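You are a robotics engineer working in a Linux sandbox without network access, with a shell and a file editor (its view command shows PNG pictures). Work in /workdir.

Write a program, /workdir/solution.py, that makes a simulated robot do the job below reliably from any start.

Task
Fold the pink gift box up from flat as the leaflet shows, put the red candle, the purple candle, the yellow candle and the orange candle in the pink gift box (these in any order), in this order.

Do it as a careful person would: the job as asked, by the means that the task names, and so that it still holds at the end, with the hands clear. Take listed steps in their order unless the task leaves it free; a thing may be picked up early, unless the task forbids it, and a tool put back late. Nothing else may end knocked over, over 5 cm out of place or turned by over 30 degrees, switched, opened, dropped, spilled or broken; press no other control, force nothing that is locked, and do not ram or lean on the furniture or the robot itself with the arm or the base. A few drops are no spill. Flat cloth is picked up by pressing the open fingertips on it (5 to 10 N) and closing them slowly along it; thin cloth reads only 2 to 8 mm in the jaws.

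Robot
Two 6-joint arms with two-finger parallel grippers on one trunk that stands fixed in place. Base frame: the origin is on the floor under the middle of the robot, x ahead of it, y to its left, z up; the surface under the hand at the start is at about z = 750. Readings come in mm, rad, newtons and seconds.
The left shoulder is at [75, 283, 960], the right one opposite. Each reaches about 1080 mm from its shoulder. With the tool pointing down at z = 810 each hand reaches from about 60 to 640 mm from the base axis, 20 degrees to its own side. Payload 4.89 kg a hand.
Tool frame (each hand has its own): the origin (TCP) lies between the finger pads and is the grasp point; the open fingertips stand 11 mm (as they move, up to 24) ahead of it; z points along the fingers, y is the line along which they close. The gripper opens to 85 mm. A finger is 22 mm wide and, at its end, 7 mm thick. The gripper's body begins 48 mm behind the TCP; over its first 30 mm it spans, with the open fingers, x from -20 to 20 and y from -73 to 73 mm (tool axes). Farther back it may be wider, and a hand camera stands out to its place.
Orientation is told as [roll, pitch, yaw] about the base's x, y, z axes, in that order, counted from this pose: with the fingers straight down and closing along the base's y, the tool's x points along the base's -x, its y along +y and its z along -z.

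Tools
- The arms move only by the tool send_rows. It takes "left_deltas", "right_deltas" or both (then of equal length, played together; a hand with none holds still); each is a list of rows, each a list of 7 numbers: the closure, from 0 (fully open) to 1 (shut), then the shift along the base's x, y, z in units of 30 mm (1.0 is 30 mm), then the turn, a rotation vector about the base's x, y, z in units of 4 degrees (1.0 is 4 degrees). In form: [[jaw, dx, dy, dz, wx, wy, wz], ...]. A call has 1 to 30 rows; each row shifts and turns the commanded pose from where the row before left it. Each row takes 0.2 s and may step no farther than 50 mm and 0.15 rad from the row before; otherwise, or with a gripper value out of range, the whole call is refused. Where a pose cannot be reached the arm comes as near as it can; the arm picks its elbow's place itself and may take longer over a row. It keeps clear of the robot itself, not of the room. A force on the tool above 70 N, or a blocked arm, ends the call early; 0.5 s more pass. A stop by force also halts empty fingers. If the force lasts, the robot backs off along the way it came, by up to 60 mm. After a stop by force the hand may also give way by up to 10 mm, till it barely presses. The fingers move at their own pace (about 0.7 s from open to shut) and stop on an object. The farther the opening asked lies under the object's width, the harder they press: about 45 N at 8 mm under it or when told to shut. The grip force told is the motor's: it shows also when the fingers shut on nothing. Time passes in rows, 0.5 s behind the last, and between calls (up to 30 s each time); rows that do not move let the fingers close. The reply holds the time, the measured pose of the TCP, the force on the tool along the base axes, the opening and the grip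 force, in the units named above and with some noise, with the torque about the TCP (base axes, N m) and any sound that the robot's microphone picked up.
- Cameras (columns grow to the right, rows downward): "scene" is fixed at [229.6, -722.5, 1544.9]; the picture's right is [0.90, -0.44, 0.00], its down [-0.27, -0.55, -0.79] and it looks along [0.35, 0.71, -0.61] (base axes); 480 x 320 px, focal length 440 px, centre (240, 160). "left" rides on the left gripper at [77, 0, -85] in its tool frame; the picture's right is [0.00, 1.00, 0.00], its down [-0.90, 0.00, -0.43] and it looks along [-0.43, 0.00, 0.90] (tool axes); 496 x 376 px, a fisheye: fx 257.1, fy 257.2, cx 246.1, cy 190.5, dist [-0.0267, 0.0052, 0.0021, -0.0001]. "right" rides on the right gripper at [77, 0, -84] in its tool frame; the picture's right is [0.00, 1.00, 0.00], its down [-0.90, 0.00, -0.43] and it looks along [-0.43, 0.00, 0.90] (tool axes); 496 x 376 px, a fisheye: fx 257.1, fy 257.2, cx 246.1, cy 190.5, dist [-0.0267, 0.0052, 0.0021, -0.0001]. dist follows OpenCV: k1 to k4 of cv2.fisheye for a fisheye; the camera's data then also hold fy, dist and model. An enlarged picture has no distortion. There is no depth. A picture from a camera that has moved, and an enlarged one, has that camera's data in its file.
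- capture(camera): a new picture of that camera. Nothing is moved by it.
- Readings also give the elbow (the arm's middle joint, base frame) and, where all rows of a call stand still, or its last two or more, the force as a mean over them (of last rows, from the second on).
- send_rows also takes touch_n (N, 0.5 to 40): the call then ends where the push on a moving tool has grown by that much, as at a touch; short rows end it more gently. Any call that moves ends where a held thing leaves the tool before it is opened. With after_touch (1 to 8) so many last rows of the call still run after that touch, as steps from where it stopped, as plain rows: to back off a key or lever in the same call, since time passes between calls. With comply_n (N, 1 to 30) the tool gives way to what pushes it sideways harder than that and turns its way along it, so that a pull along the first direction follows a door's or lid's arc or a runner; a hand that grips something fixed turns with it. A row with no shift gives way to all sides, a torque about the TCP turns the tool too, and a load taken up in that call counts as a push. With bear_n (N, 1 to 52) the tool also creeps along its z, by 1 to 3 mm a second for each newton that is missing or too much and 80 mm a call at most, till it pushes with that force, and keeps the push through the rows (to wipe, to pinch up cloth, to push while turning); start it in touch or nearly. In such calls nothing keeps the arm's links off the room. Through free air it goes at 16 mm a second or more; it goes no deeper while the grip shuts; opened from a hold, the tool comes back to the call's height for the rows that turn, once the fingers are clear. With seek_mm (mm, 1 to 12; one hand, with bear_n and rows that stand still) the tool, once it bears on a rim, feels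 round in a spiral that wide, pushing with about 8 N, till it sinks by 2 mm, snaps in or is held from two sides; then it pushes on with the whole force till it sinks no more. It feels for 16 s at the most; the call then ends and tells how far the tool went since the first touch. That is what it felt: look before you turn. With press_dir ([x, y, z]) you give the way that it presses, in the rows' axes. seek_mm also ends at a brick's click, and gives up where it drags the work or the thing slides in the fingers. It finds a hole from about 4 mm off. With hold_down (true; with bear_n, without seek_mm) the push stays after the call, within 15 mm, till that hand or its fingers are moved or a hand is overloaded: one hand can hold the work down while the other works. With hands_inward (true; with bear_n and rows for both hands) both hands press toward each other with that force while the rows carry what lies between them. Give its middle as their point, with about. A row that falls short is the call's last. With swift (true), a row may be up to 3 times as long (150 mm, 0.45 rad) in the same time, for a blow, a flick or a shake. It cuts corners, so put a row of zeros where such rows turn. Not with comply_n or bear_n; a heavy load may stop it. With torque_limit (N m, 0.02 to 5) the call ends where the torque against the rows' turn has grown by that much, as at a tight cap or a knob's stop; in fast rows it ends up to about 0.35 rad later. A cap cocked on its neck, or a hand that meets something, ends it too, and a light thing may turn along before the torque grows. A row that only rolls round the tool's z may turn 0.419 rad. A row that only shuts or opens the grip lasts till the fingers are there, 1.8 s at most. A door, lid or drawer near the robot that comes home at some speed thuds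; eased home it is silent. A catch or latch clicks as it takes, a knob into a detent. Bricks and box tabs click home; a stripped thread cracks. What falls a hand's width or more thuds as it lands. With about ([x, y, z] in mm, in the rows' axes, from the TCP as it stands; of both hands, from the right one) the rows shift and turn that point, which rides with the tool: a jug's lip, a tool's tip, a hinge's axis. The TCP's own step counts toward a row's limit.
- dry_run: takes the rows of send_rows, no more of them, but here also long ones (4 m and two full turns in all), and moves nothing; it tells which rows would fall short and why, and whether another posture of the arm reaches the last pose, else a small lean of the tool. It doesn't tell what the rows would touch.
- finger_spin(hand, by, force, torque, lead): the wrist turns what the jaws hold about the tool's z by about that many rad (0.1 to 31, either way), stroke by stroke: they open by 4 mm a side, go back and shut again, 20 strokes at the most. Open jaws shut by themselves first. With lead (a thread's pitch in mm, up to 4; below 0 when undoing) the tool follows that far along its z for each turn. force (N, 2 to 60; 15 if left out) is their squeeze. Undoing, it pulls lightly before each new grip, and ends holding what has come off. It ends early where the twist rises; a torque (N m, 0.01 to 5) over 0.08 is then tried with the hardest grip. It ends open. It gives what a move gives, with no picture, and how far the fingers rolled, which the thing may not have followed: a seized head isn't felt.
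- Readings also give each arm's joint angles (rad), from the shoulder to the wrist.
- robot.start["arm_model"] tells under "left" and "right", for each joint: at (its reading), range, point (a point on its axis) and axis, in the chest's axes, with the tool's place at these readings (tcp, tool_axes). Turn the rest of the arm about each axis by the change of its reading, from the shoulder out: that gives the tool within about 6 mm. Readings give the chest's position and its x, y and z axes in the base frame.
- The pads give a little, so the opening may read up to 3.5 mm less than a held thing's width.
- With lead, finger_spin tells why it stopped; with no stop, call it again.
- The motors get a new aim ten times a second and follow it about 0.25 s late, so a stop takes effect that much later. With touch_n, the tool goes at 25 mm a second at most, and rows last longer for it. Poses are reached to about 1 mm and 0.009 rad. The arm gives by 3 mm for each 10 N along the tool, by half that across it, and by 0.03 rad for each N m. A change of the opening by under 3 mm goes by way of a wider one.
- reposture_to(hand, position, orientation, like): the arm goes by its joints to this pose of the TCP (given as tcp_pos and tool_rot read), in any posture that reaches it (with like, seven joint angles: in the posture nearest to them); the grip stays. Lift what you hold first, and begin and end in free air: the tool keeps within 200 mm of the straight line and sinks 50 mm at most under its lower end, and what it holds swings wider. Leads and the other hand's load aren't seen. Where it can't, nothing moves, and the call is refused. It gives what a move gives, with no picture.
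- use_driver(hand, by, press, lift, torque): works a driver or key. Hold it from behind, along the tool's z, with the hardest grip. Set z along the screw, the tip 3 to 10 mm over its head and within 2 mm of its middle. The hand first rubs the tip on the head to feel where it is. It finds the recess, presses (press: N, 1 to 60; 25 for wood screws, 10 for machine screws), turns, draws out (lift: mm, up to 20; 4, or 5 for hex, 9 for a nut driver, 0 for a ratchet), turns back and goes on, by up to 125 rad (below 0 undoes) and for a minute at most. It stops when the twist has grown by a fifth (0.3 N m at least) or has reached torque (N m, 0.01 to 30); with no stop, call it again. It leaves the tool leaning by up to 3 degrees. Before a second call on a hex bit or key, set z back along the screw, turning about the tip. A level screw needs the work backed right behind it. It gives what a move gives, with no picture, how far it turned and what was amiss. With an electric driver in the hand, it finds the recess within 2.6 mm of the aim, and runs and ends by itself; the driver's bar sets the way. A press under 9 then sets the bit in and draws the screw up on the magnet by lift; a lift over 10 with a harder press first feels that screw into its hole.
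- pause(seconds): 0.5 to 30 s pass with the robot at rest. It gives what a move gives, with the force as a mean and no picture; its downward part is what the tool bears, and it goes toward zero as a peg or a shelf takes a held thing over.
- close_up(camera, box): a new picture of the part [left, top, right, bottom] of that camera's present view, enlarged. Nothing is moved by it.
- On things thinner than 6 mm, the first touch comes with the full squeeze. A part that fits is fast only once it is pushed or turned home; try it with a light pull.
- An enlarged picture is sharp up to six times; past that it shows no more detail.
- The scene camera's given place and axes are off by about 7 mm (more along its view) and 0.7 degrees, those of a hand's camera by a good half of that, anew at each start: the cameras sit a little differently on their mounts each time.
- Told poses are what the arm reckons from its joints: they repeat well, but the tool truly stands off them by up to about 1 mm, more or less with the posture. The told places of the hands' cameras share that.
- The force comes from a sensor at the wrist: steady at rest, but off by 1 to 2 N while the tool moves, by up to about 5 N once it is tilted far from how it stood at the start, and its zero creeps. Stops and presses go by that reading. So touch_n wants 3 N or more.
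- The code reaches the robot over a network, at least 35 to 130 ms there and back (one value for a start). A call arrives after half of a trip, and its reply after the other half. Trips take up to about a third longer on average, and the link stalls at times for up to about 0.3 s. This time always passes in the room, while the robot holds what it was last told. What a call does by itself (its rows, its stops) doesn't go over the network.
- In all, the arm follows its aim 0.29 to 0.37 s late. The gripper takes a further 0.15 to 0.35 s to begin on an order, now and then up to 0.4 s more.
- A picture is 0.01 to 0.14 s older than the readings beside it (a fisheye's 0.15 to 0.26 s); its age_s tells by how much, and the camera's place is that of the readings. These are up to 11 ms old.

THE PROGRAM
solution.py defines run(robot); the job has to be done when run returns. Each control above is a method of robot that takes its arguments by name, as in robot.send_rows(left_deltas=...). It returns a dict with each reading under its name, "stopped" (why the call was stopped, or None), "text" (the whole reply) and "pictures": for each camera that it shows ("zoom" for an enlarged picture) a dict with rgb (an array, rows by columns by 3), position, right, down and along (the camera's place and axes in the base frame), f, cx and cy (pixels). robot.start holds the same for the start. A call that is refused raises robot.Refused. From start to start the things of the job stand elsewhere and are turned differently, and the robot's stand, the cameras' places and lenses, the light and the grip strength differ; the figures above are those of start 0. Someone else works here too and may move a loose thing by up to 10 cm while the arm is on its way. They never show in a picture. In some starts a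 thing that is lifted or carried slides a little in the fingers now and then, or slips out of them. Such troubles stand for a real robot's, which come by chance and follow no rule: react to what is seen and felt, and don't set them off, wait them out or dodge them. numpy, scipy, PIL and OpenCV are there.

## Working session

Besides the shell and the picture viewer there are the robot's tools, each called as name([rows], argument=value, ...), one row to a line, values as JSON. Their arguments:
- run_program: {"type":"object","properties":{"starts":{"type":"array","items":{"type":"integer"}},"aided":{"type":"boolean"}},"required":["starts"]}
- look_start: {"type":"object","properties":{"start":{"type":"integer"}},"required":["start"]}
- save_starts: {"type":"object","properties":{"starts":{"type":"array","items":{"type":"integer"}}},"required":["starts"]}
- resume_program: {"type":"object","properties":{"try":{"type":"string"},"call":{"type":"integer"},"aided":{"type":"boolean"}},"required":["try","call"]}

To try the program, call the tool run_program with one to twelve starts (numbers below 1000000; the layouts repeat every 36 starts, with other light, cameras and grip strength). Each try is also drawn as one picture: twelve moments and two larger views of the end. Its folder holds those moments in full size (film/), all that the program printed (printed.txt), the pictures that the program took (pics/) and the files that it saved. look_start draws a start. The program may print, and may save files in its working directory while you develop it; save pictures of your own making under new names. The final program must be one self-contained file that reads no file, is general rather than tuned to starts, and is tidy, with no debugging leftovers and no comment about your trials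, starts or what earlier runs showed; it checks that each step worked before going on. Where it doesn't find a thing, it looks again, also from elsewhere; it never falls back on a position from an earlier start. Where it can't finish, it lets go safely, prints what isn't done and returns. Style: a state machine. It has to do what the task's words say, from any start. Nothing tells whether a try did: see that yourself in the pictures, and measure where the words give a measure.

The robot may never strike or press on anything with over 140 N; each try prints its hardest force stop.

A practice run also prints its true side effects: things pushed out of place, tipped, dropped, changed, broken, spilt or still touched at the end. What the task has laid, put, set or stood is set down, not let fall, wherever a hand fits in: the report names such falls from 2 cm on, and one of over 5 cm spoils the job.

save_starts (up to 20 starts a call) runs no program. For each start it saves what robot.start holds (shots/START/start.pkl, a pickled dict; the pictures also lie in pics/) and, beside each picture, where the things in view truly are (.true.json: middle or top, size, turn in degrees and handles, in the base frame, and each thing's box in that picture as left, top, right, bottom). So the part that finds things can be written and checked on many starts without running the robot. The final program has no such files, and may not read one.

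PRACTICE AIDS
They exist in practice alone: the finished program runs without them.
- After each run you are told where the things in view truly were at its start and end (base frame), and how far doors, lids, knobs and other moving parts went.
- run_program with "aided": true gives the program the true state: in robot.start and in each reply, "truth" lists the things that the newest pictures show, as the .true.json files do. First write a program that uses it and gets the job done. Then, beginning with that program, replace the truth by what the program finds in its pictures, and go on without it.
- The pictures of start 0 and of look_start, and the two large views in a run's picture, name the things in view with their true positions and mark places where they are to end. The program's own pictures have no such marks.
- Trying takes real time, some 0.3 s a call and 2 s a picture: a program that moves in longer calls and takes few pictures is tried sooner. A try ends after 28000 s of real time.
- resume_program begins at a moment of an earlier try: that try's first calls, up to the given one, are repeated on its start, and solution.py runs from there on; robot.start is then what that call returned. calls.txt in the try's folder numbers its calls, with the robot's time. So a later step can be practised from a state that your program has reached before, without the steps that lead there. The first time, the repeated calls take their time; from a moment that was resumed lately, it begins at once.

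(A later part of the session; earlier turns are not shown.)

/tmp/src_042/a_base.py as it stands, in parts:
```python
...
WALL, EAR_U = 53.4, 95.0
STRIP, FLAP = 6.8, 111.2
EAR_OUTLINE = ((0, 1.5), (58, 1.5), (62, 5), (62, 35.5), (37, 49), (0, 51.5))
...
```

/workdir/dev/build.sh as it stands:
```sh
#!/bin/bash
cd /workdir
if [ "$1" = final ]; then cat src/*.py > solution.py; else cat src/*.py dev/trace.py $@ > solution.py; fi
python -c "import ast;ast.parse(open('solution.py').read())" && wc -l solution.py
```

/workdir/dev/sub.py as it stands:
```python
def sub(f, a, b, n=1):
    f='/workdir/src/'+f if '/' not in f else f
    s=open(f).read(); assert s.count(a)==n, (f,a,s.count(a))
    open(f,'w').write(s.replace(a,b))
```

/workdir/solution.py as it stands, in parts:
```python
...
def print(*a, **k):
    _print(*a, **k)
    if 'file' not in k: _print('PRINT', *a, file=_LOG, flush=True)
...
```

```bash
cd /workdir && cat src/g_hands.py && sed -n 1,280p src/h_job.py
```

```text
# ------------------------------------------------------------------ motion

class Hands:
    """Moves the hands by rows and keeps track of the aim that each was last given."""

    def __init__(self, robot):
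        self.robot, self.reply = robot, robot.start
        self.aim, self.axes, self.zero = {}, {}, {}
        self.gripping = dict.fromkeys(HANDS, False)
        self.clicks = 0
        for hand in HANDS:
            self.adopt(hand, self.width(hand))

    def width(self, hand):
        return float(np.clip(self.reply[hand + "_gripper_width"], 0, 85))

    def position(self, hand):
        return np.array(self.reply[hand + "_tcp_pos"], float)

    def force(self, hand):
        """The force on a hand, counted from when it last rested free."""
        reading = self.reply.get(hand + "_mean force", self.reply[hand + "_ft_force"])
        return np.array(reading, float) - self.zero.get(hand, 0.0)

    def adopt(self, hand, opening):
        """Take the measured pose as the aim."""
        turned = Rotation.from_euler("xyz", self.reply[hand + "_tool_rot"]).as_matrix()
        axes = self.axes[hand] = turned @ np.diag([-1.0, 1.0, -1.0])
        self.aim[hand] = Pose(self.position(hand), bearing(axes[:, 0]),
                              -np.degrees(np.arcsin(axes[2, 0])), opening)

    def settle(self, hand):
        """At rest in free air: note where the hand really is and what its sensor reads."""
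        self.adopt(hand, self.aim[hand].opening)
        self.zero[hand] = self.force(hand) + self.zero.get(hand, 0.0)

    def take(self, reply):
        self.clicks += str(reply.get("heard") or "").count("click")
        if "left_tcp_pos" in reply:
            self.reply = reply
        return reply

    def move(self, hand, poses, step=40.0, rest=0, **options):
        """Go through the poses; gives why the robot stopped on the way, or None."""
        rows, tcp, axes = [], self.aim[hand].tcp, self.axes[hand]
        for pose in poses:
            shift, turn = pose.tcp - tcp, turn_between(axes, pose.axes)
            count = int(max(norm(shift) / step, norm(turn) / 8.2) - 1e-6) + 1
            closure = 1.0 if self.gripping[hand] else 1 - pose.opening / 85
            rows += [[closure, *(shift / count / 30), *(turn / count / 4)]] * count
            tcp, axes = pose.tcp, pose.axes
        rows = np.array(rows + [[rows[-1][0], 0, 0, 0, 0, 0, 0]] * rest)
        self.aim[hand], self.axes[hand] = poses[-1], axes
        for part in np.array_split(rows, (len(rows) + 29) // 30):
            reply = self.take(self.robot.send_rows(**{hand + "_deltas": part.tolist()}, **options))
            if reply["stopped"]:
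                for each in HANDS:
                    self.adopt(each, self.aim[each].opening)
                return reply["stopped"]
        if norm(self.position(hand) - tcp) > 15 + norm(self.force(hand)):
            self.adopt(hand, self.aim[hand].opening)
            return "fell short"
        return None

    def go(self, hand, poses, **how):
        """A move that has to get to its end."""
        stop = self.move(hand, poses, **how)
        if stop:
            raise Setback("%s hand: %s" % (hand, stop))

    def shift(self, hand, shift, **how):
        self.go(hand, [self.aim[hand].shifted(shift)], **how)

    def load(self, hand, wanted, tolerance, steps=7):
        """Move the aim until the force on the hand is the wanted one; tells if it is."""
        for _ in range(steps):
            missing = wanted - self.force(hand)
            if norm(missing) < tolerance:
                return True
            self.shift(hand, -missing / STIFFNESS, step=2, rest=3)
        return norm(wanted - self.force(hand)) < 2 * tolerance

    def grip(self, hand, opening):
        """Shut the fingers on something that is about this wide; gives the width read."""
        self.gripping[hand] = True
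        self.move(hand, [self.aim[hand].opened(opening)], rest=2)
        return self.width(hand)

    def release(self, hand, opening):
        self.gripping[hand] = False
        self.move(hand, [self.aim[hand].opened(opening)], rest=2)

    def wait(self, seconds):
        self.take(self.robot.pause(seconds=seconds))

    def picture(self, camera):
        return self.take(self.robot.capture(camera=camera))["pictures"][camera]


# ------------------------------------------------------------------ the job

PIN_FORCE, BRACE = 38.0, 9.0
CREASE_TIME = 6.0
VIEW_HEIGHT = 230.0
MAX_SETBACKS, MAX_STATES = 14, 260

# How an edge is lifted: its distance from the floor's crease, the push on it, the radius of its
# arc, how far that widens on the way, the angle reached, and the rows for which it is held there.
# A flap needs the wider arc: under a hard push it would bend at the wrong one of its two creases.
Lift = namedtuple("Lift", "length force radius ease angle hold")
WALL_LIFT = Lift(WALL, 19.0, 46.8, 0.0, 44, 5)
FLAP_LIFT = Lift(FLAP, 8.0, 55.2, 2.4, 48, 8)


class Job:
    """A state machine: each state is a method that gives the next state, or None at the end."""

    def __init__(self, robot):
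        self.robot = robot
        self.hands = Hands(robot)
        self.pictures = [Picture(p) for p in robot.start["pictures"].values()]
        edges = MatEdges(self.pictures)
        desk = edges.desk()
        self.room = Room(desk, edges.leaflet(desk))
        middle = desk.at(200, -DESK_WIDTH / 2)
        self.worker, self.holder = sorted((Arm(hand, robot.start) for hand in HANDS),
                                          key=lambda arm: arm.distance(middle))
        self.planner = Planner(self.room, self.worker, self.holder)
        self.resting = {arm.name: self.planner.resting_pose(arm) for arm in (self.worker, self.holder)}
        self.mounts = {}
        self.box = Box(Frame(middle, desk.yaw + 90), frozenset(), frozenset(), frozenset())
        self.angles = {}
        self.steps = []
        self.pinning = self.pressing = self.in_hand = None
        self.packed = set()
        self.shifts = self.setbacks = 0

    def run(self):
        state = self.survey
        for _ in range(MAX_STATES):
            try:
                state = state()
            except (Setback, self.robot.Refused) as trouble:
                print("setback in %s: %s" % (state.__name__, trouble))
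                self.setbacks += 1
                state = self.recover
            if state is None or self.setbacks > MAX_SETBACKS:
                break
        self.finish()

    # -------------------------------------------------------------- getting about and looking

    def other_shape(self, arm):
        other = self.holder if arm is self.worker else self.worker
        return other.shape([self.hands.aim[other.name]])

    def travel(self, arm, goal, rest=0):
        """Lift a hand clear of the work and take it to a pose in free air."""
        start = self.hands.aim[arm.name].at_height(HOVER)
        poses = [start] + self.planner.route(arm, start, goal, self.other_shape(arm))
        self.hands.go(arm.name, poses, rest=rest)

    def withdraw(self, arm):
        if arm is self.holder:
            self.pinning = None
        if norm(self.hands.aim[arm.name].tcp - self.resting[arm.name].tcp) > 20:
            self.travel(arm, self.resting[arm.name])

    def picture(self, camera):
        mount = self.mounts.get(camera, np.zeros(6))
        picture = Picture(self.hands.picture(camera), mount).classify(self.room.desk)
        return picture.hide(self.other_shape(self.holder if camera == self.holder.name else self.worker))

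    def snap(self, hand):
        """A new picture; the candles that it shows are noted."""
        picture = self.picture(hand)
        self.note_candles(picture)
        return picture

    def note_candles(self, picture):
        area = self.room.area()
        for colour in CANDLES:
            known = self.room.candles.get(colour)
            found = find_candle(picture, colour, area)
            if found is None:
                if known is not None and not self.pinning and picture.shows_empty(known):
                    del self.room.candles[colour]
                continue
            foot, share = found
            slant = norm((foot - picture.position)[:2]) / (picture.position[2] - TABLE)
            if known is None or norm(foot - known) > 22 or (share > 0.6 and slant < 1.0):
                self.room.candles[colour] = foot

    def view(self, arm, point, cameras, height, aside=62):
        """Take a hand over a point, with the camera on the first of these sides that suits."""
        other = self.other_shape(arm)
        if self.pinning:
            other = self.holder.shape([self.pinning.at_height(h) for h in (0, 40, HOVER, 1.5 * HOVER)])
        self.travel(arm, self.planner.view(arm, point, cameras, height, aside, other), rest=2)

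    def view_box(self, attempt=0):
        """Take the worker's camera over the box; a later attempt looks from another side."""
        frame = self.box.frame
        wish = self.hands.aim[self.worker.name].camera + 180 * (attempt > 0)
        cameras = sorted(frame.yaw + np.arange(0, 360, 45),
                         key=lambda c: abs(wrap(c - wish)) + 110 * abs(cos(c - frame.yaw))
                         + 0.5 * abs(wrap(c - self.worker.home(frame.origin))))
        self.view(self.worker, frame.origin, cameras, VIEW_HEIGHT + 30 * attempt,
                  aside=30 if len(self.box.raised) == 2 else 62)

    def locate(self, pictures, box, calibrate=False):
        """The box as these pictures show it, and its walls' angles; None if they don't."""
        area = self.room.area()
        area[self.room.leaflet.into(area)[..., 0] > -5] = self.room.desk.at(-900)
        yaws = box.frame.yaw + (np.arange(-30, 31, 15) if box.raised else np.arange(-90, 90, 15))
        frame = search_box(pictures, box, area, yaws)
        if frame is None:
            return None
        frame, angles, mount, agreeing = fit_box(pictures, box.placed(frame), calibrate)
        if agreeing < 30 * len(pictures) ** 0.5:
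            return None
        if calibrate:
            self.mounts[self.worker.name] = mount
        return box.placed(frame), angles

    def look_at_box(self, *guesses, go_there=True):
        """Find the box in one of these states, the likeliest first; looks from elsewhere if need be."""
        for attempt in range(4):
            if go_there or attempt:
                self.view_box(attempt)
            pictures = [self.snap(self.worker.name)]
            found = list(filter(None, (self.locate(pictures, guess) for guess in guesses)))
            if found:
                scores = [card_score(pictures, box) - 70 * i for i, (box, _) in enumerate(found)]
                self.box, self.angles = found[np.argmax(scores)]
                if norm(self.box.frame.origin - guesses[0].frame.origin) < 40 or attempt:
                    return
        raise Setback("the box is not to be seen")

    def confirm_box(self, hand):
        """A glance from close by, before a hand goes down into the box."""
        pictures, frame = [self.picture(hand)], self.box.frame
        beside_it = [self.box.placed(Frame(frame.origin + r * heading(a), frame.yaw))
                     for r in (20, 45, 80) for a in range(0, 360, 30)]
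        if max(card_score(pictures, box) for box in beside_it) > card_score(pictures, self.box) + 1500:
            raise Setback("the box has been moved")

    # -------------------------------------------------------------- states: finding and planning

    def survey(self):
        """Find the leaflet, the blank and the candles, and learn how the worker's camera sits."""
        self.withdraw(self.holder)
        desk, pictures = self.room.desk, []
        middle = desk.at(190, -DESK_WIDTH / 2)
        sides = sorted((desk.yaw + 90, desk.yaw - 90),
                       key=lambda c: abs(wrap(c - self.hands.aim[self.worker.name].camera)))
        for camera, height in ((sides[0], 270), (desk.yaw + 180, 170), (sides[1], 270)):
            self.view(self.worker, middle + 50 * heading(camera) * (height > 200), [camera], height)
            pictures.append(self.picture(self.worker.name))
        self.room.leaflet = MatEdges(self.pictures + pictures).leaflet(desk)
        found = self.locate(pictures, self.box, calibrate=True)
        if found is None:
            raise Setback("the blank is not to be seen")
        self.box, self.angles = found
        for picture in pictures:
            self.note_candles(picture)
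        return self.decide

    def look(self):
        self.withdraw(self.holder)
        self.look_at_box(self.box)
        return self.decide

    def search(self):
        """Look round the desk for candles whose place is not known."""
        desk = self.room.desk
        scene = self.picture("scene")
        hints = [find_candle(scene, c, self.room.area()) for c in CANDLES if c not in self.room.candles]
        spots = ((150, -160), (150, -600), (330, -160), (330, -600), (200, -370))
        for point in [hint[0] for hint in hints if hint] + [desk.at(*spot) for spot in spots]:
            if len(self.room.candles) < len(CANDLES):
                arm, other = sorted((self.worker, self.holder), key=lambda a: a.distance(point))
                self.withdraw(other)
                self.view(arm, point, arm.home(point) + np.array([0, 90, -90]), 260)
                self.snap(arm.name)
        lost = [colour for colour in CANDLES if colour not in self.room.candles]
        if lost:
            raise Setback("cannot find the %s candle" % lost[0])
        return self.decide

    def in_the_way(self, box, plan):
        return [colour for colour, foot in self.room.candles.items()
                if self.planner.room_for_candles(box, plan, foot[None])[0] < 6]

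    def decide(self):
        """Plan the folds that are left and choose what comes first."""
        if len(self.room.candles) < len(CANDLES) and self.setbacks < MAX_SETBACKS // 2:
            return self.search
        if len(self.box.closed) == 2:
            return self.pack
        plan = self.planner.next_fold(self.box, restless=self.shifts < 3)
        if plan is None:
            raise Setback("no place from which to fold")
        self.steps = [(self.box, plan)]
        if self.in_the_way(self.box, plan):
            return self.clear
        if len(plan.way) > 1:
            self.shifts += 1
            return self.drag if self.box.raised else self.slide
        return self.pin

    def clear(self):
        """Stand a candle that is in the way of the next fold aside."""
        box, plan = self.steps[0]
        steps = self.steps + self.planner.all_folds(plan.after)
        colour = self.in_the_way(box, plan)[0]
        self.carry(colour, lambda: self.planner.parking(colour, box, steps))
        return self.look

    # -------------------------------------------------------------- states: moving the box

    def slide(self):
        """Press on the flat blank and draw it along; it follows by a little over a half."""
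        hand, way = self.worker.name, self.steps[0][1].way
        shift = np.append(way[-1, :2] - way[0, :2], 0)
        stroke = shift * min(1 / 0.6, 190 / norm(shift))
        point = self.box.frame.origin - 0.2 * stroke
        pose = pin_pose(point, self.worker.home(point), 0)
        self.press(self.worker, pose, 15)
        self.hands.shift(hand, stroke, step=10)
        self.hands.shift(hand, 30 * Z)
        self.box = self.box.placed(Frame(way[-1], way[-1, 2]))
        return self.look

    def drag(self):
        """Take the box by a raised wall and slide it round on the table."""
        hand, plan = self.worker.name, self.steps[0][1]
        side, camera = plan.grip
        grip = wall_grip(self.box, side, camera, 40)
        self.travel(self.worker, grip.at_height(HOVER), rest=2)
        self.confirm_box(hand)
        self.hands.go(hand, [grip], step=12, touch_n=8)
        self.hands.go(hand, [wall_grip(self.box, side, camera, 0)], rest=3)
        if self.hands.grip(hand, 0) < 0.8:
            raise Setback("the wall is not between the fingers")
        boxes = [self.box.placed(Frame(place, place[2])) for place in plan.way]
        stop = self.hands.move(hand, [wall_grip(box, side, camera) for box in boxes], step=20)
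        held = self.hands.aim[hand]
        self.box = min(boxes, key=lambda box: abs(wrap(box.frame.yaw + camera - held.camera))
                       + norm(wall_grip(box, side, camera).tcp - held.tcp))
        self.hands.release(hand, 30)
        self.hands.shift(hand, 50 * Z, step=20)
        if stop:
            raise Setback("the box did not get to its place: " + stop)
        return self.look

    # -------------------------------------------------------------- states: folding

    def press(self, arm, pose, force):
        """Set shut fingers on the card and press it on the table."""
        hand = arm.name
        self.travel(arm, pose.at_height(HOVER))
        self.hands.go(hand, [pose.shifted(5 * Z)], step=5, rest=3, touch_n=10)
        self.hands.settle(hand)
        self.hands.go(hand, [pose.shifted(-force / STIFFNESS * Z)], step=3, rest=3)
        if not self.hands.load(hand, force * Z, 3):
            raise Setback("the %s hand finds no support under the card" % hand)

    def brace(self, sideways=0 * X):
        """Keep the holder's press up, and lean it against the worker's push."""
        self.pressing = sideways + PIN_FORCE * Z
        self.hands.load(self.holder.name, self.pressing, 2.5)

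    def pin(self):
        """Pin the box with the holder and make sure that it still lies as planned."""
        planned, plan = self.steps[0]
        self.pinning = plan.stance.pin
        self.view_box()
        self.press(self.holder, self.pinning, PIN_FORCE)
```

```bash
cd /workdir && sed -n 280,560p src/h_job.py; cat dev/trace.py
```

```text
        self.press(self.holder, self.pinning, PIN_FORCE)
        self.look_at_box(planned, go_there=False)
        if self.box.frame.apart(planned.frame) > 9 or self.in_the_way(planned, plan):
            raise Setback("things no longer lie as planned")
        self.shifts = 0
        kind, end = plan.stance.part
        if kind == "wall":
            return self.fold_wall
        return self.fold_flap if {(end, 1), (end, -1)} <= self.box.tucked else self.fold_ears

    def stroke(self, poses, **how):
        """A folding stroke.  Card that springs off the fingers stops the robot; then it goes on."""
        hand = self.worker.name
        for attempt in range(4):
            stop = self.hands.move(hand, poses, **how)
            if stop is None:
                return
            if attempt and "left the tool" not in stop:
                break
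            self.hands.load(self.holder.name, self.pressing, 3)
            tcp, width = self.hands.position(hand), self.hands.width(hand)
            nearest = np.argmin([norm(p.tcp - tcp) + 0.3 * abs(p.opening - width) for p in poses])
            poses = poses[min(nearest + 1, len(poses) - 1):]
        raise Setback("a stroke was stopped: " + stop)

    def lift_edge(self, hinge, camera, lift):
        """Push on a flat panel's edge and take it up by friction, so that it stays ajar."""
        hand, inward, before = self.worker.name, -hinge.u, lift.length + 7
        self.travel(self.worker, beside(hinge, before, HOVER, camera))
        self.hands.go(hand, [beside(hinge, before, 6, camera)], step=15, rest=3)
        self.hands.settle(hand)
        self.hands.go(hand, [beside(hinge, before, -1.2, camera)], step=2, rest=3)
        for _ in range(3):
            if self.hands.force(hand)[2] < 2:
                self.hands.shift(hand, -1.1 * Z, rest=3)
        # The fingertips pass just over the table, since they catch if they rub on it.
        self.hands.shift(hand, Z * (0.3 + self.hands.force(hand)[2] / STIFFNESS), rest=1)
        self.hands.shift(hand, 8.5 * inward, step=2, rest=3)
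        self.hands.load(hand, -lift.force * inward, 1 + lift.force / 12)
        centre = self.hands.aim[hand].shifted(lift.radius * inward)

        def arc(angle, wider):
            return centre.shifted((lift.radius + wider) * (sin(angle) * Z - cos(angle) * inward))

        self.stroke([arc(a, lift.ease * min(a / 24, 1)) for a in range(4, lift.angle + 1, 4)],
                    rest=lift.hold)
        self.stroke([arc(36, 28)], step=10)

    def fold_wall(self):
        """Raise a long wall and bend it in far enough to stay upright."""
        stance, hand = self.steps[0][1].stance, self.worker.name
        side, (camera, lift_u, bend_u) = stance.part[1], stance.choices
        lifting, hinge = self.box.wall_hinge(side, lift_u), self.box.wall_hinge(side, bend_u)
        self.brace(-BRACE * hinge.u)
        self.lift_edge(lifting, camera, WALL_LIFT)
        upright = wall_upright(hinge, camera)
        self.stroke([beside(hinge, 60, 40, camera), upright[0]], step=15, rest=1)
        self.hands.settle(hand)
        self.stroke(upright)
        self.stroke(wall_over(hinge, camera, range(96, 157, 6)), step=6, rest=2)
        self.hands.wait(CREASE_TIME)
        self.stroke(wall_over(hinge, camera, range(156, 70, -15), off=3.4), step=12)
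        before, after = self.box, self.box.with_more(raised=side)
        self.look_at_box(after, before)
        if side not in self.box.raised or self.angles[side] < 72:
            self.box = self.box._replace(raised=before.raised)
            raise Setback("the long wall does not stand")
        return self.look

    def right_wall(self, end, side, camera):
        """Push a long wall back upright, till its ear bears on the floor of the box."""
        over, outside, against = wall_nudge(self.box, end, side, camera)
        self.travel(self.worker, over)
        self.stroke([outside], step=12, rest=3)
        self.hands.settle(self.worker.name)
        self.stroke([against], step=8, rest=3)
        self.hands.load(self.worker.name, 5 * side * self.box.frame.v, 1.6, steps=4)
        self.stroke([outside], step=20)

    def fold_ears(self):
        """Turn both ears of an end in."""
        stance = self.steps[0][1].stance
        end, before = stance.part[1], self.box
        self.brace()
        for side, camera in zip(SIGNS, stance.choices):
            sweep = ear_sweep(before, end, side, camera, range(-40, 151, 10))
            self.travel(self.worker, sweep[0].at_height(HOVER))
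            self.stroke(sweep[:1], step=15)
            self.stroke(sweep[1:], rest=1)
            self.hands.wait(CREASE_TIME)
            self.stroke(ear_sweep(before, end, side, camera, (135, 120, 105, 90)))
            if not before.closed:
                self.right_wall(end, side, camera)
        sets = [{(end, side) for side in sides} for sides in (SIGNS, (1,), (-1,), ())]
        others = {ear for ear in before.tucked if ear[0] != end}
        self.look_at_box(*(before._replace(tucked=frozenset(ears | others)) for ears in sets))
        if not sets[0] <= self.box.tucked:
            raise Setback("an ear is not turned in")
        return self.fold_flap

    def lock(self, hinge, camera):
        """Pinch an end wall shut and press on its rim, which drives the tabs into their slots."""
        pinch = [astride(hinge, 2 - width, 5.5, width, camera) for width in (26, 22, 18, 14, 10)]
        self.stroke(pinch + [pinch[-1].opened(0)], rest=3)
        self.stroke([astride(hinge, -13.4, 6, 20, camera)], rest=2)
        self.stroke([astride(hinge, -13.4, 72, 20, camera)], step=20)
        self.stroke([astride(hinge, -6, 66, 0, camera)], rest=3)
        self.stroke([astride(hinge, -6, 48, 0, camera)], step=2, rest=4)
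        self.hands.load(self.worker.name, 21 * Z, 3, steps=2)
        self.stroke([astride(hinge, -6, HOVER, 0, camera)], step=15)

    def fold_flap(self):
        """Raise the end wall, roll its inner half over the ears and lock its tabs."""
        stance, hand = self.steps[0][1].stance, self.worker.name
        end, (camera, twist) = stance.part[1], stance.choices[2]
        hinge, clicks = self.box.end_hinge(end), self.hands.clicks
        self.brace()
        self.lift_edge(hinge, camera, FLAP_LIFT)
        upright = flap_upright(hinge, camera)
        self.stroke(upright[:1], step=15, rest=1)
        self.hands.settle(hand)
        self.stroke(upright[1:], rest=10)
        self.stroke(flap_regrip(hinge, camera, twist), step=10)
        camera += twist
        over = flap_over(hinge, camera)
        self.stroke(over[:1], rest=3)
        self.stroke(over[1:], step=4, rest=1)
        self.lock(hinge, camera)
        for _ in range(3):
            if self.hands.clicks == clicks:
                self.stroke([astride(hinge, -44, HOVER, 60, camera)], rest=2)
                self.stroke([astride(hinge, -44, 30, 60, camera), over[-1]], step=6)
                self.lock(hinge, camera)
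        before = self.box
        self.look_at_box(before.with_more(closed=end), before)
        if end not in self.box.closed:
            raise Setback("the end wall did not come up")
        if self.hands.clicks == clicks:
            print("the tabs of an end wall do not click into their slots")
            self.box = before
            return None
        return self.look

    # -------------------------------------------------------------- states: the candles

    def take_candle(self, colour, targets):
        """Grip a candle; gives the plan for carrying it."""
        for _ in range(4):
            planned = self.room.candles[colour]
            goals, merits = targets()
            transfer = self.planner.transfer(colour, self.box, goals, merits, self.resting)
            if transfer is None:
                raise Setback("no way to carry the %s candle" % colour)
            arm, hand = transfer.arm, transfer.arm.name
            self.withdraw(self.holder if arm is self.worker else self.worker)
            self.travel(arm, transfer.grip.shifted(HOVER * Z), rest=2)
            self.hands.settle(hand)
            for height, slack in ((38, 14), (0, 14)):
                found = find_candle(self.snap(hand), colour, self.room.area())
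                if found is None:
                    self.room.candles.pop(colour, None)
                    raise Setback("the %s candle is gone" % colour)
                self.room.candles[colour] = found[0]
                if norm(found[0] - planned) > slack:
                    break
                grip = transfer.grip.shifted(found[0] - planned)
                self.hands.go(hand, [grip.at_height(self.hands.aim[hand].tip[2] - TABLE)])
                self.hands.go(hand, [grip.shifted(height * Z)], step=10, rest=2,
                              **({} if height else {"touch_n": 8}))
            else:
                if not 34 < self.hands.grip(hand, 2 * CANDLE_R) < 56:
                    raise Setback("the %s candle is not in the fingers" % colour)
                self.in_hand = (arm, colour, self.hands.aim[hand])
                return transfer
        raise Setback("the %s candle does not stay put" % colour)

    def set_down(self, arm, pose):
        """Lower a held candle till it stands, and let it go."""
        hand = arm.name
        stop = (self.hands.move(hand, [pose.shifted(7 * Z)], step=5, touch_n=5)
                or self.hands.move(hand, [pose.shifted(-6 * Z)], step=1.5, touch_n=4))
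        if self.hands.width(hand) < 30:
            raise Setback("the candle slipped out")
        if stop is None or self.hands.position(hand)[2] - pose.tcp[2] > 20:
            raise Setback("the candle does not stand where it should")
        self.hands.release(hand, self.hands.width(hand) + 10)
        self.in_hand = None
        self.hands.shift(hand, HOVER * Z, step=20)

    def carry(self, colour, targets):
        """Take a candle to the best of the places that `targets` gives."""
        self.packed.discard(colour)
        transfer = self.take_candle(colour, targets)
        arm, goal = transfer.arm, transfer.goal.opened(2 * CANDLE_R)
        start = self.hands.aim[arm.name]
        poses = [start.shifted(70 * Z)]
        poses += self.planner.route(arm, poses[0], goal.shifted(70 * Z), self.other_shape(arm))
        self.hands.go(arm.name, self.planner.kept_low(arm, poses, self.box, colour, self.other_shape(arm)),
                      step=25, rest=2)
        foot = Frame(goal.tcp + 9.5 * along_fingers(goal.camera, goal.lean), 0).origin
        if self.inside(foot):
            self.confirm_box(arm.name)
        self.set_down(arm, goal)
        self.room.candles[colour] = foot

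    def inside(self, foot):
        u, v, _ = abs(self.box.frame.into(foot))
        return u < HALF_U - 25 and v < HALF_V - 15

    def pack(self):
        """Put the next candle in the box; one that is too far for that is first brought nearer."""
        self.packed = {c for c, foot in self.room.candles.items() if c in self.packed and self.inside(foot)}
        left = [colour for colour in self.room.candles if colour not in self.packed]
        if not left:
            return None
        colour = min(left, key=lambda c: norm(self.room.candles[c] - self.box.frame.origin))
        if self.planner.transfer(colour, self.box, *self.planner.seats(colour, self.box), self.resting):
            self.carry(colour, lambda: self.planner.seats(colour, self.box))
            self.packed.add(colour)
        elif self.worker.distance(self.room.candles[colour]) > 880:
            self.carry(colour, lambda: self.planner.parking(colour, self.box, []))
        else:
            raise Setback("no room for the %s candle" % colour)
        return self.look

    # -------------------------------------------------------------- states: trouble and the end

    def let_go(self):
        """Put back a candle that is still held, open the fingers and lift both hands."""
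        if self.in_hand:
            (arm, colour, taken), self.in_hand = self.in_hand, None
            if self.hands.width(arm.name) > 30:
                self.travel(arm, taken.shifted(70 * Z))
                self.set_down(arm, taken)
            else:
                self.room.candles.pop(colour, None)
        for hand in HANDS:
            if self.hands.gripping[hand]:
                self.hands.release(hand, min(self.hands.width(hand) + 20, 85))
        for arm in (self.worker, self.holder):
            self.hands.move(arm.name, [self.hands.aim[arm.name].at_height(HOVER + 40)], step=12)

    def recover(self):
        self.let_go()
        return self.look if self.mounts else self.survey

    def finish(self):
        """Take the hands away and tell what isn't done."""
        try:
            self.let_go()
            for arm in (self.holder, self.worker):
                self.withdraw(arm)
        except (Setback, self.robot.Refused) as trouble:
            print("the hands could not be taken back:", trouble)
        undone = ["the box is not folded"] * (len(self.box.closed) < 2)
        undone += ["the %s candle is not in the box" % c for c in CANDLES if c not in self.packed]
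        print("not done: " + "; ".join(undone) if undone else "done")


def run(robot):
    Job(robot).run()


# ---- development tracing
import time as _time, pickle as _pickle
np.set_printoptions(precision=1, suppress=True, linewidth=220)
_T = {}
_CK = [0.0]
def _truth(r):
    _CK[0] = r.get('clock') or _CK[0]
    for t in r.get('truth') or []:
        o = _T.get(t['name'])
        if o and 'centre' in t and (t['name'].endswith('candle') or t['name'] == 'pink gift box') and norm(np.subtract(o['centre'], t['centre'])) > 12:
            _log('  MOVED', t['name'], np.subtract(t['centre'], o['centre']), 'since t%.0f' % o['clock'])
    for t in r.get('truth') or []: _T[t['name'].replace('pink gift box ', '')] = dict(t, clock=_CK[0])
def _ang():
    if 'pink gift box' not in _T: return ''
    sh = lambda n: ''.join(w[0] for w in n.split())
    return ' '.join('%s=%g' % (sh(n), round(t['now'])) for n, t in sorted(_T.items()) if 'now' in t and abs(t['now']) > 1.5)
_LOG = open('log.txt', 'w')
def _log(*a): print(*a, file=_LOG, flush=True)
_take = Hands.take
_N = [0]
def take(self, r):
    _N[0] += 1; _truth(r); out = _take(self, r)
    if 'left_tcp_pos' in r and 'pictures' in r and not r['pictures'] or 'left_tcp_pos' in r:
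        import sys; f = sys._getframe(1); names = []
        while f and len(names) < 5:
            if f.f_code.co_name not in ('move', 'go', 'wrapped', 'run', 'inner', '<module>'): names.append('%s:%d' % (f.f_code.co_name, f.f_lineno))
            f = f.f_back
        w = _J[0].worker.name if _J else 'left'; h = 'right' if w == 'left' else 'left'
        loc = _J[0].box.frame.into(self.position(w)) if _J else ''
        _log('   #%d t%.1f %s' % (_N[0], r['clock'], '<'.join(names[:3])), 'W', loc, self.force(w), 'w%.1f' % self.width(w), 'H', self.force(h), _ang(), r.get('heard') or '', ('STOP ' + r['stopped']) if r.get('stopped') else '')
    for l in (r.get('text') or '').split('\n'):
        if 'out of reach' in l or 'short' in l or 'clear' in l: _log('   !!', l[:250])
    return out
Hands.take = take
_J = []
def _wrap(name):
    fn = getattr(Job, name)
    def wrapped(self, *a, **k):
        if not _J: _J.append(self)
        t = _time.time(); _log('STATE', name, '#%d' % _N[0], 't%.0f' % self.hands.reply['clock'])
        _pickle.dump({k: (tuple(v) if k == 'box' else v) for k, v in dict(box=self.box._replace(frame=place_of(self.box.frame)), desk=place_of(self.room.desk), leaflet=place_of(self.room.leaflet), candles=self.room.candles, mounts=self.mounts, packed=self.packed).items()}, open('state_%d.pkl' % _N[0], 'wb'))
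        r = fn(self, *a, **k)
        if name == 'decide' and self.steps and r.__name__ not in ('pack', 'search'):
            p = self.steps[0][1]; s = p.stance
            _log('  plan', s.part, 'c%.0f' % s.clearance, 'move', p.way[-1] - p.way[0], p.grip, 'pin', self.box.placed(Frame(p.way[-1], p.way[-1, 2])).frame.into(s.pin.tip), 'cam %.0f lean %d' % (wrap(s.pin.camera - p.way[-1, 2]), s.pin.lean), np.round(s.choices[1:] if s.part[0] == 'wall' else []), 'real %.1f' % (_time.time() - t))
        return r
    wrapped.__name__ = name
    setattr(Job, name, wrapped)
for _n in 'survey look search decide clear slide drag pin fold_wall fold_ears fold_flap pack recover finish'.split(): _wrap(_n)
_locate = Job.locate
def locate(self, pictures, box, calibrate=False):
    r = _locate(self, pictures, box, calibrate); b = _T.get('pink gift box')
    if r:
        e = ('err %s %.1f' % (r[0].frame.into(b['centre'])[:2], wrap(b['yaw'] - r[0].frame.yaw, 180)) + ' age %.0f' % (self.hands.reply['clock'] - b['clock'])) if b else ''
        _log('  locate', sorted(box.raised), sorted(box.tucked), sorted(box.closed), place_of(r[0].frame), 'ang', np.array(list(r[1].values())), 'n', _A[0], 'score %.0f' % card_score(pictures, r[0]), e, self.mounts[self.worker.name].round(2).tolist() if calibrate else '')
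    else: _log('  locate failed', _A[0])
    return r
Job.locate = locate
_confirm = Job.confirm_box
def confirm_box(self, hand):
    global card_score
    cs = card_score; got = []
    card_score = lambda *a: got.append(cs(*a)) or got[-1]
    try: _confirm(self, hand)
    finally:
        card_score = cs; _log('  confirm gain', max(got[:-1]) - got[-1] if len(got) > 1 else got)
Job.confirm_box = confirm_box
_A = [0]; _fit = fit_box
def fit_box(*a, **k):
    r = _fit(*a, **k); _A[0] = r[3]; return r
_note = Job.note_candles
def note_candles(self, picture):
    _note(self, picture)
    _log('  candles', ' '.join('%s%s%s' % (c[0], self.room.desk.into(f)[:2].round(), ('e%.0f' % norm((f - _T[c + ' candle']['centre'])[:2])) if c + ' candle' in _T else '') for c, f in self.room.candles.items()))
Job.note_candles = note_candles
_print = print
def print(*a, **k):
    _print(*a, **k)
    if 'file' not in k: _print('PRINT', *a, file=_LOG, flush=True)
def run(robot):
    _truth(robot.start); t = _time.time(); j = Job(robot); _J.append(j)
    _log('worker', j.worker.name, 'desk', place_of(j.room.desk), 'rest', {h: p.tcp for h, p in j.resting.items()})
    j.run(); print('t', j.hands.reply['clock'], 'real %.0f' % (_time.time() - t))
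```

```bash
cd /workdir && dev/build.sh final && (python -m pyflakes solution.py 2>&1 || true) && awk 'length>112{print FILENAME": "FNR": "length}' solution.py; python - <<'E'
import ast,re,collections
s=open('solution.py').read()
t=ast.parse(s)
names=set()
for n in ast.walk(t):
    if isinstance(n,(ast.FunctionDef,ast.ClassDef)): names.add(n.name)
    if isinstance(n,ast.Name) and isinstance(n.ctx,ast.Store): names.add(n.id)
    if isinstance(n,ast.Attribute) and isinstance(n.ctx,ast.Store): names.add(n.attr)
    if isinstance(n,ast.arg): names.add(n.arg)
for n in sorted(names):
    if len(re.findall(r'\b'+n+r'\b',s))<2: print('once',n)
# locals stored and never loaded
for f in ast.walk(t):
    if isinstance(f,ast.FunctionDef):
        st={n.id for n in ast.walk(f) if isinstance(n,ast.Name) and isinstance(n.ctx,ast.Store)}|{a.arg for a in f.args.args}
        ld={n.id for n in ast.walk(f) if isinstance(n,ast.Name) and isinstance(n.ctx,ast.Load)}
        u=st-ld-{'_','self'}
        if u: print(f.name,u)
E
grep -n "#" solution.py | grep -v -- "----"; cat dev/smoke.py | head -40
```

```text
1757 solution.py
python3.13: No module named pyflakes
once STRIP
20:# The blank, measured between the middles of its creases.
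181:    # On the hand: x, y when shut, y when open, z from the TCP, radius.
220:        # The last joint cannot turn the camera straight away from the arm.
323:# Colours as (log red/green, log blue/green), counted from the mat's grey.
832:            # The first push has to pass near the pin, or the box turns about it.
1049:        # A diamond leaves the fingers most room, if its two middle places are filled first.
1225:# How an edge is lifted: its distance from the floor's crease, the push on it, the radius of its
1226:# arc, how far that widens on the way, the angle reached, and the rows for which it is held there.
1227:# A flap needs the wider arc: under a hard push it would bend at the wrong one of its two creases.
1532:        # The fingertips pass just over the table, since they catch if they rub on it.
"""Runs the traced build on the mock, with a truth list, to catch slips in the tracing."""
import os; os.makedirs('/tmp/smoke',exist_ok=True); os.chdir('/tmp/smoke')
exec(open('/workdir/dev/mock.py').read().replace("if __name__=='__main__':","if 0:"))
exec(open('/workdir/dev/trace.py').read())
n=int(sys.argv[1]); m=Mock(n); T=load(n)[1]; _cap=m.capture
def cap(camera):
    r=_cap(camera); return dict(pictures=r['pictures'],truth=list(T.values()),text='')
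m.capture=cap; run(m)
```

```bash
cd /workdir && python - <<'E'
exec(open('/workdir/dev/sub.py').read())
sub('a_base.py','STRIP, FLAP = 6.8, 111.2','FLAP = 111.2')
E
dev/build.sh final && cp solution.py dev/final_v1.py && OMP_NUM_THREADS=1 python dev/mock.py 25 3 2>&1 | tail -20
```

```text
1757 solution.py
done
25 pwpwpefDpefkkkkk t527 calls 191 pics 35 real 25 
done
3 pwpwCDpefDpefkkkkk t575 calls 212 pics 40 real 41 
```

run_program(starts=[100,101,102,103,104,105,106,107,108,109,110,111], aided=false)

```text
start 100: the program ran to its end; ended at 789 s after 304 calls; force stops 0; side effects: none; picture: runs/058_start100/film.png
truly, at the start (base frame, mm): pink gift box middle [675.0, 322.0, 751.0], turned 158.0 degrees; red candle middle [570.0, 516.0, 769.0], turned 111.0 degrees; pink gift box inside top [673.0, 319.0, 753.0], turned 158.0 degrees; purple candle middle [771.0, 515.0, 769.0], turned -39.0 degrees; yellow candle middle [870.0, -37.0, 769.0], turned 136.0 degrees; orange candle middle [610.0, 32.0, 769.0], turned -19.0 degrees; pink gift box right inner wall middle [504.0, 391.0, 751.0], turned to 0.0 degrees (shut 90.0, open 0.0); pink gift box right wall top middle [531.0, 380.0, 751.0], turned to 0.0 degrees (shut 90.0, open 0.0); pink gift box right outer wall middle [559.0, 369.0, 751.0], turned to 0.0 degrees (shut 90.0, open 0.0); pink gift box right back ear middle [525.0, 283.0, 751.0], turned to 0.0 degrees (shut 90.0, open 0.0); pink gift box right front ear middle [593.0, 454.0, 751.0], turned to 0.0 degrees (shut 90.0, open 0.0); pink gift box back wall middle [640.0, 236.0, 751.0], turned to 0.0 degrees (shut 90.0, open 0.0); pink gift box front wall middle [709.0, 409.0, 751.0], turned to 0.0 degrees (shut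 90.0, open 0.0); pink gift box left back ear middle [756.0, 191.0, 751.0], turned to 0.0 degrees (shut 90.0, open 0.0); green t-shirt middle [709.0, -274.0, 781.0], its own corners (two of the hem, then the upper outer ends) [[681.0, -308.0, 752.0], [692.0, -250.0, 751.0], [677.0, -188.0, 751.0], [746.0, -322.0, 751.0]], the middle of its top edge [729.0, -210.0, 769.0], 20% lying open
truly, at the end (base frame, mm): pink gift box middle [631.0, 263.0, 751.0], turned 37.0 degrees; red candle middle [610.0, 290.0, 772.0], turned 141.0 degrees; pink gift box inside top [629.0, 267.0, 753.0], turned 37.0 degrees; purple candle middle [676.0, 299.0, 772.0], turned -69.0 degrees; yellow candle middle [587.0, 233.0, 772.0], turned 167.0 degrees; orange candle middle [649.0, 239.0, 772.0], turned -19.0 degrees; pink gift box left wall top middle [555.0, 206.0, 805.0], turned to 87.4 degrees (shut 90.0, open 0.0); pink gift box left outer wall middle [553.0, 204.0, 778.0], turned to 89.5 degrees (shut 90.0, open 0.0); pink gift box left inner wall middle [558.0, 208.0, 779.0], turned to 91.9 degrees (shut 90.0, open 0.0); pink gift box back wall middle [591.0, 316.0, 778.0], turned to 89.5 degrees (shut 90.0, open 0.0); pink gift box front wall middle [672.0, 210.0, 778.0], turned to 87.4 degrees (shut 90.0, open 0.0)
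truly, parts that move: pink gift box right inner wall turns from 90 (shut) to 0 (open) degrees: 0 at the start, 0 to 108.8 on the way, 86 at the end; pink gift box right wall top turns from 90 (shut) to 0 (open) degrees: 0 at the start, 0 to 99.4 on the way, 93.3 at the end; pink gift box right outer wall turns from 90 (shut) to 0 (open) degrees: 0 at the start, 0 to 90.5 on the way, 89.5 at the end; pink gift box right back ear turns from 90 (shut) to 0 (open) degrees: 0 at the start, -47.7 to 147 on the way, 89.6 at the end; pink gift box right front ear turns from 90 (shut) to 0 (open) degrees: 0 at the start, -36.8 to 145.2 on the way, 89.6 at the end; pink gift box back wall turns from 90 (shut) to 0 (open) degrees: 0 at the start, 0 to 151.6 on the way, 89.5 at the end; pink gift box front wall turns from 90 (shut) to 0 (open) degrees: 0 at the start, 0 to 148.9 on the way, 87.4 at the end; pink gift box left back ear turns from 90 (shut) to 0 (open) degrees: 0 at the start, -47.7 to 142.4 on the way, 89.6 at the end
done

start 101: the program ran to its end; ended at 674 s after 270 calls; force stops 0; side effects: none; picture: runs/058_start101/film.png
truly, at the start (base frame, mm): pink gift box middle [766.0, -413.0, 751.0], turned -108.0 degrees; red candle middle [840.0, -95.0, 769.0], turned -104.0 degrees; pink gift box inside top [769.0, -414.0, 753.0], turned -108.0 degrees; purple candle middle [1018.0, -234.0, 769.0], turned -5.0 degrees; yellow candle middle [531.0, -480.0, 769.0], turned 60.0 degrees; orange candle middle [653.0, -631.0, 769.0], turned -137.0 degrees; pink gift box right front ear middle [640.0, -503.0, 751.0], turned to 0.0 degrees (shut 90.0, open 0.0); green t-shirt middle [379.0, -695.0, 781.0], its own corners (two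 of the hem, then the upper outer ends) [[335.0, -699.0, 752.0], [384.0, -666.0, 751.0], [416.0, -612.0, 751.0], [370.0, -755.0, 751.0]], the middle of its top edge [438.0, -664.0, 769.0], 20% lying open; pink gift box front wall middle [677.0, -384.0, 751.0], turned to 0.0 degrees (shut 90.0, open 0.0); pink gift box left front ear middle [717.0, -266.0, 751.0], turned to 0.0 degrees (shut 90.0, open 0.0); pink gift box right wall top middle [718.0, -560.0, 751.0], turned to 0.0 degrees (shut 90.0, open 0.0); pink gift box right inner wall middle [709.0, -588.0, 751.0], turned to 0.0 degrees (shut 90.0, open 0.0); pink gift box right outer wall middle [727.0, -532.0, 751.0], turned to 0.0 degrees (shut 90.0, open 0.0); pink gift box left inner wall middle [822.0, -237.0, 751.0], turned to 0.0 degrees (shut 90.0, open 0.0); pink gift box left wall top middle [813.0, -265.0, 751.0], turned to 0.0 degrees (shut 90.0, open 0.0); pink gift box left outer wall middle [804.0, -294.0, 751.0], turned to 0.0 degrees (shut 90.0, open 0.0)
truly, at the end (base frame, mm): pink gift box middle [692.0, -302.0, 751.0], turned -178.0 degrees; red candle middle [693.0, -341.0, 772.0], turned -43.0 degrees; pink gift box inside top [692.0, -306.0, 753.0], turned -178.0 degrees; purple candle middle [748.0, -307.0, 772.0], turned -20.0 degrees; yellow candle middle [692.0, -278.0, 772.0], turned 150.0 degrees; orange candle middle [637.0, -310.0, 772.0], turned -106.0 degrees; green t-shirt middle [379.0, -695.0, 781.0], its own corners (two of the hem, then the upper outer ends) [[335.0, -699.0, 752.0], [384.0, -666.0, 751.0], [416.0, -612.0, 751.0], [370.0, -755.0, 751.0]], the middle of its top edge [438.0, -664.0, 769.0], 20% lying open
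truly, parts that move: pink gift box right front ear turns from 90 (shut) to 0 (open) degrees: 0 at the start, -50.8 to 144.4 on the way, 89.6 at the end; pink gift box front wall turns from 90 (shut) to 0 (open) degrees: 0 at the start, 0 to 152.5 on the way, 89.6 at the end; pink gift box left front ear turns from 90 (shut) to 0 (open) degrees: 0 at the start, -50.8 to 144.4 on the way, 89.6 at the end; pink gift box right wall top turns from 90 (shut) to 0 (open) degrees: 0 at the start, 0 to 98.3 on the way, 90.2 at the end; pink gift box right inner wall turns from 90 (shut) to 0 (open) degrees: 0 at the start, 0 to 108.3 on the way, 89.1 at the end; pink gift box right outer wall turns from 90 (shut) to 0 (open) degrees: 0 at the start, 0 to 89.9 on the way, 89.4 at the end; pink gift box left inner wall turns from 90 (shut) to 0 (open) degrees: 0 at the start, 0 to 107.6 on the way, 90.6 at the end; pink gift box left wall top turns from 90 (shut) to 0 (open) degrees: 0 at the start, 0 to 99.2 on the way, 88.6 at the end
done

start 102: the program ran to its end; ended at 684 s after 269 calls; force stops 0; side effects: none; picture: runs/058_start102/film.png
truly, at the start (base frame, mm): pink gift box middle [684.0, -412.0, 751.0], turned -142.0 degrees; red candle middle [986.0, -303.0, 769.0], turned -162.0 degrees; pink gift box inside top [687.0, -415.0, 753.0], turned -142.0 degrees; purple candle middle [813.0, -109.0, 769.0], turned 46.0 degrees; yellow candle middle [696.0, -622.0, 769.0], turned -41.0 degrees; orange candle middle [436.0, -439.0, 769.0], turned 95.0 degrees; pink gift box right inner wall middle [538.0, -524.0, 751.0], turned to 0.0 degrees (shut 90.0, open 0.0); pink gift box right wall top middle [562.0, -506.0, 751.0],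 turned to 0.0 degrees (shut 90.0, open 0.0); pink gift box right outer wall middle [585.0, -488.0, 751.0], turned to 0.0 degrees (shut 90.0, open 0.0); pink gift box right back ear middle [642.0, -561.0, 751.0], turned to 0.0 degrees (shut 90.0, open 0.0); pink gift box right front ear middle [530.0, -415.0, 751.0], turned to 0.0 degrees (shut 90.0, open 0.0); green t-shirt middle [308.0, -766.0, 781.0], its own corners (two of the hem, then the upper outer ends) [[264.0, -770.0, 752.0], [313.0, -737.0, 751.0], [346.0, -683.0, 751.0], [300.0, -826.0, 751.0]], the middle of its top edge [367.0, -734.0, 769.0], 20% lying open; pink gift box back wall middle [741.0, -486.0, 751.0], turned to -0.0 degrees (shut 90.0, open 0.0); pink gift box front wall middle [628.0, -338.0, 751.0], turned to 0.0 degrees (shut 90.0, open 0.0); cream ribbon reel middle [699.0, -826.0, 760.0], turned -135.0 degrees; pink gift box left front ear middle [727.0, -263.0, 751.0], turned to 0.0 degrees (shut 90.0, open 0.0)
truly, at the end (base frame, mm): pink gift box middle [686.0, -361.0, 751.0], turned 179.0 degrees; red candle middle [742.0, -367.0, 772.0], turned -176.0 degrees; pink gift box inside top [686.0, -365.0, 753.0], turned 179.0 degrees; purple candle middle [629.0, -365.0, 772.0], turned 33.0 degrees; yellow candle middle [688.0, -336.0, 772.0], turned 49.0 degrees; orange candle middle [687.0, -395.0, 772.0], turned 171.0 degrees; green t-shirt middle [308.0, -766.0, 781.0], its own corners (two of the hem, then the upper outer ends) [[264.0, -770.0, 752.0], [313.0, -737.0, 751.0], [346.0, -683.0, 751.0], [300.0, -826.0, 751.0]], the middle of its top edge [367.0, -734.0, 769.0], 20% lying open; pink gift box right back ear middle [590.0, -397.0, 779.0], turned to 89.5 degrees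 (shut 90.0, open 0.0); pink gift box right wall top middle [591.0, -358.0, 805.0], turned to 87.6 degrees (shut 90.0, open 0.0)
truly, parts that move: pink gift box right inner wall turns from 90 (shut) to 0 (open) degrees: 0 at the start, -0.1 to 108.7 on the way, 91.6 at the end; pink gift box right wall top turns from 90 (shut) to 0 (open) degrees: 0 at the start, 0 to 98.3 on the way, 87.6 at the end; pink gift box right outer wall turns from 90 (shut) to 0 (open) degrees: 0 at the start, 0 to 90.5 on the way, 89.4 at the end; pink gift box right back ear turns from 90 (shut) to 0 (open) degrees: 0 at the start, -37.9 to 143.7 on the way, 89.5 at the end; pink gift box right front ear turns from 90 (shut) to 0 (open) degrees: 0 at the start, -45.6 to 144.1 on the way, 89.6 at the end; pink gift box back wall turns from 90 (shut) to 0 (open) degrees: -0 at the start, -0 to 149.2 on the way, 86.1 at the end; pink gift box front wall turns from 90 (shut) to 0 (open) degrees: 0 at the start, 0 to 151 on the way, 89.5 at the end; pink gift box left front ear turns from 90 (shut) to 0 (open) degrees: 0 at the start, -45.6 to 143.5 on the way, 89.6 at the end
done

start 103: the program ran to its end; ended at 671 s after 263 calls; force stops 0; side effects: none; picture: runs/058_start103/film.png
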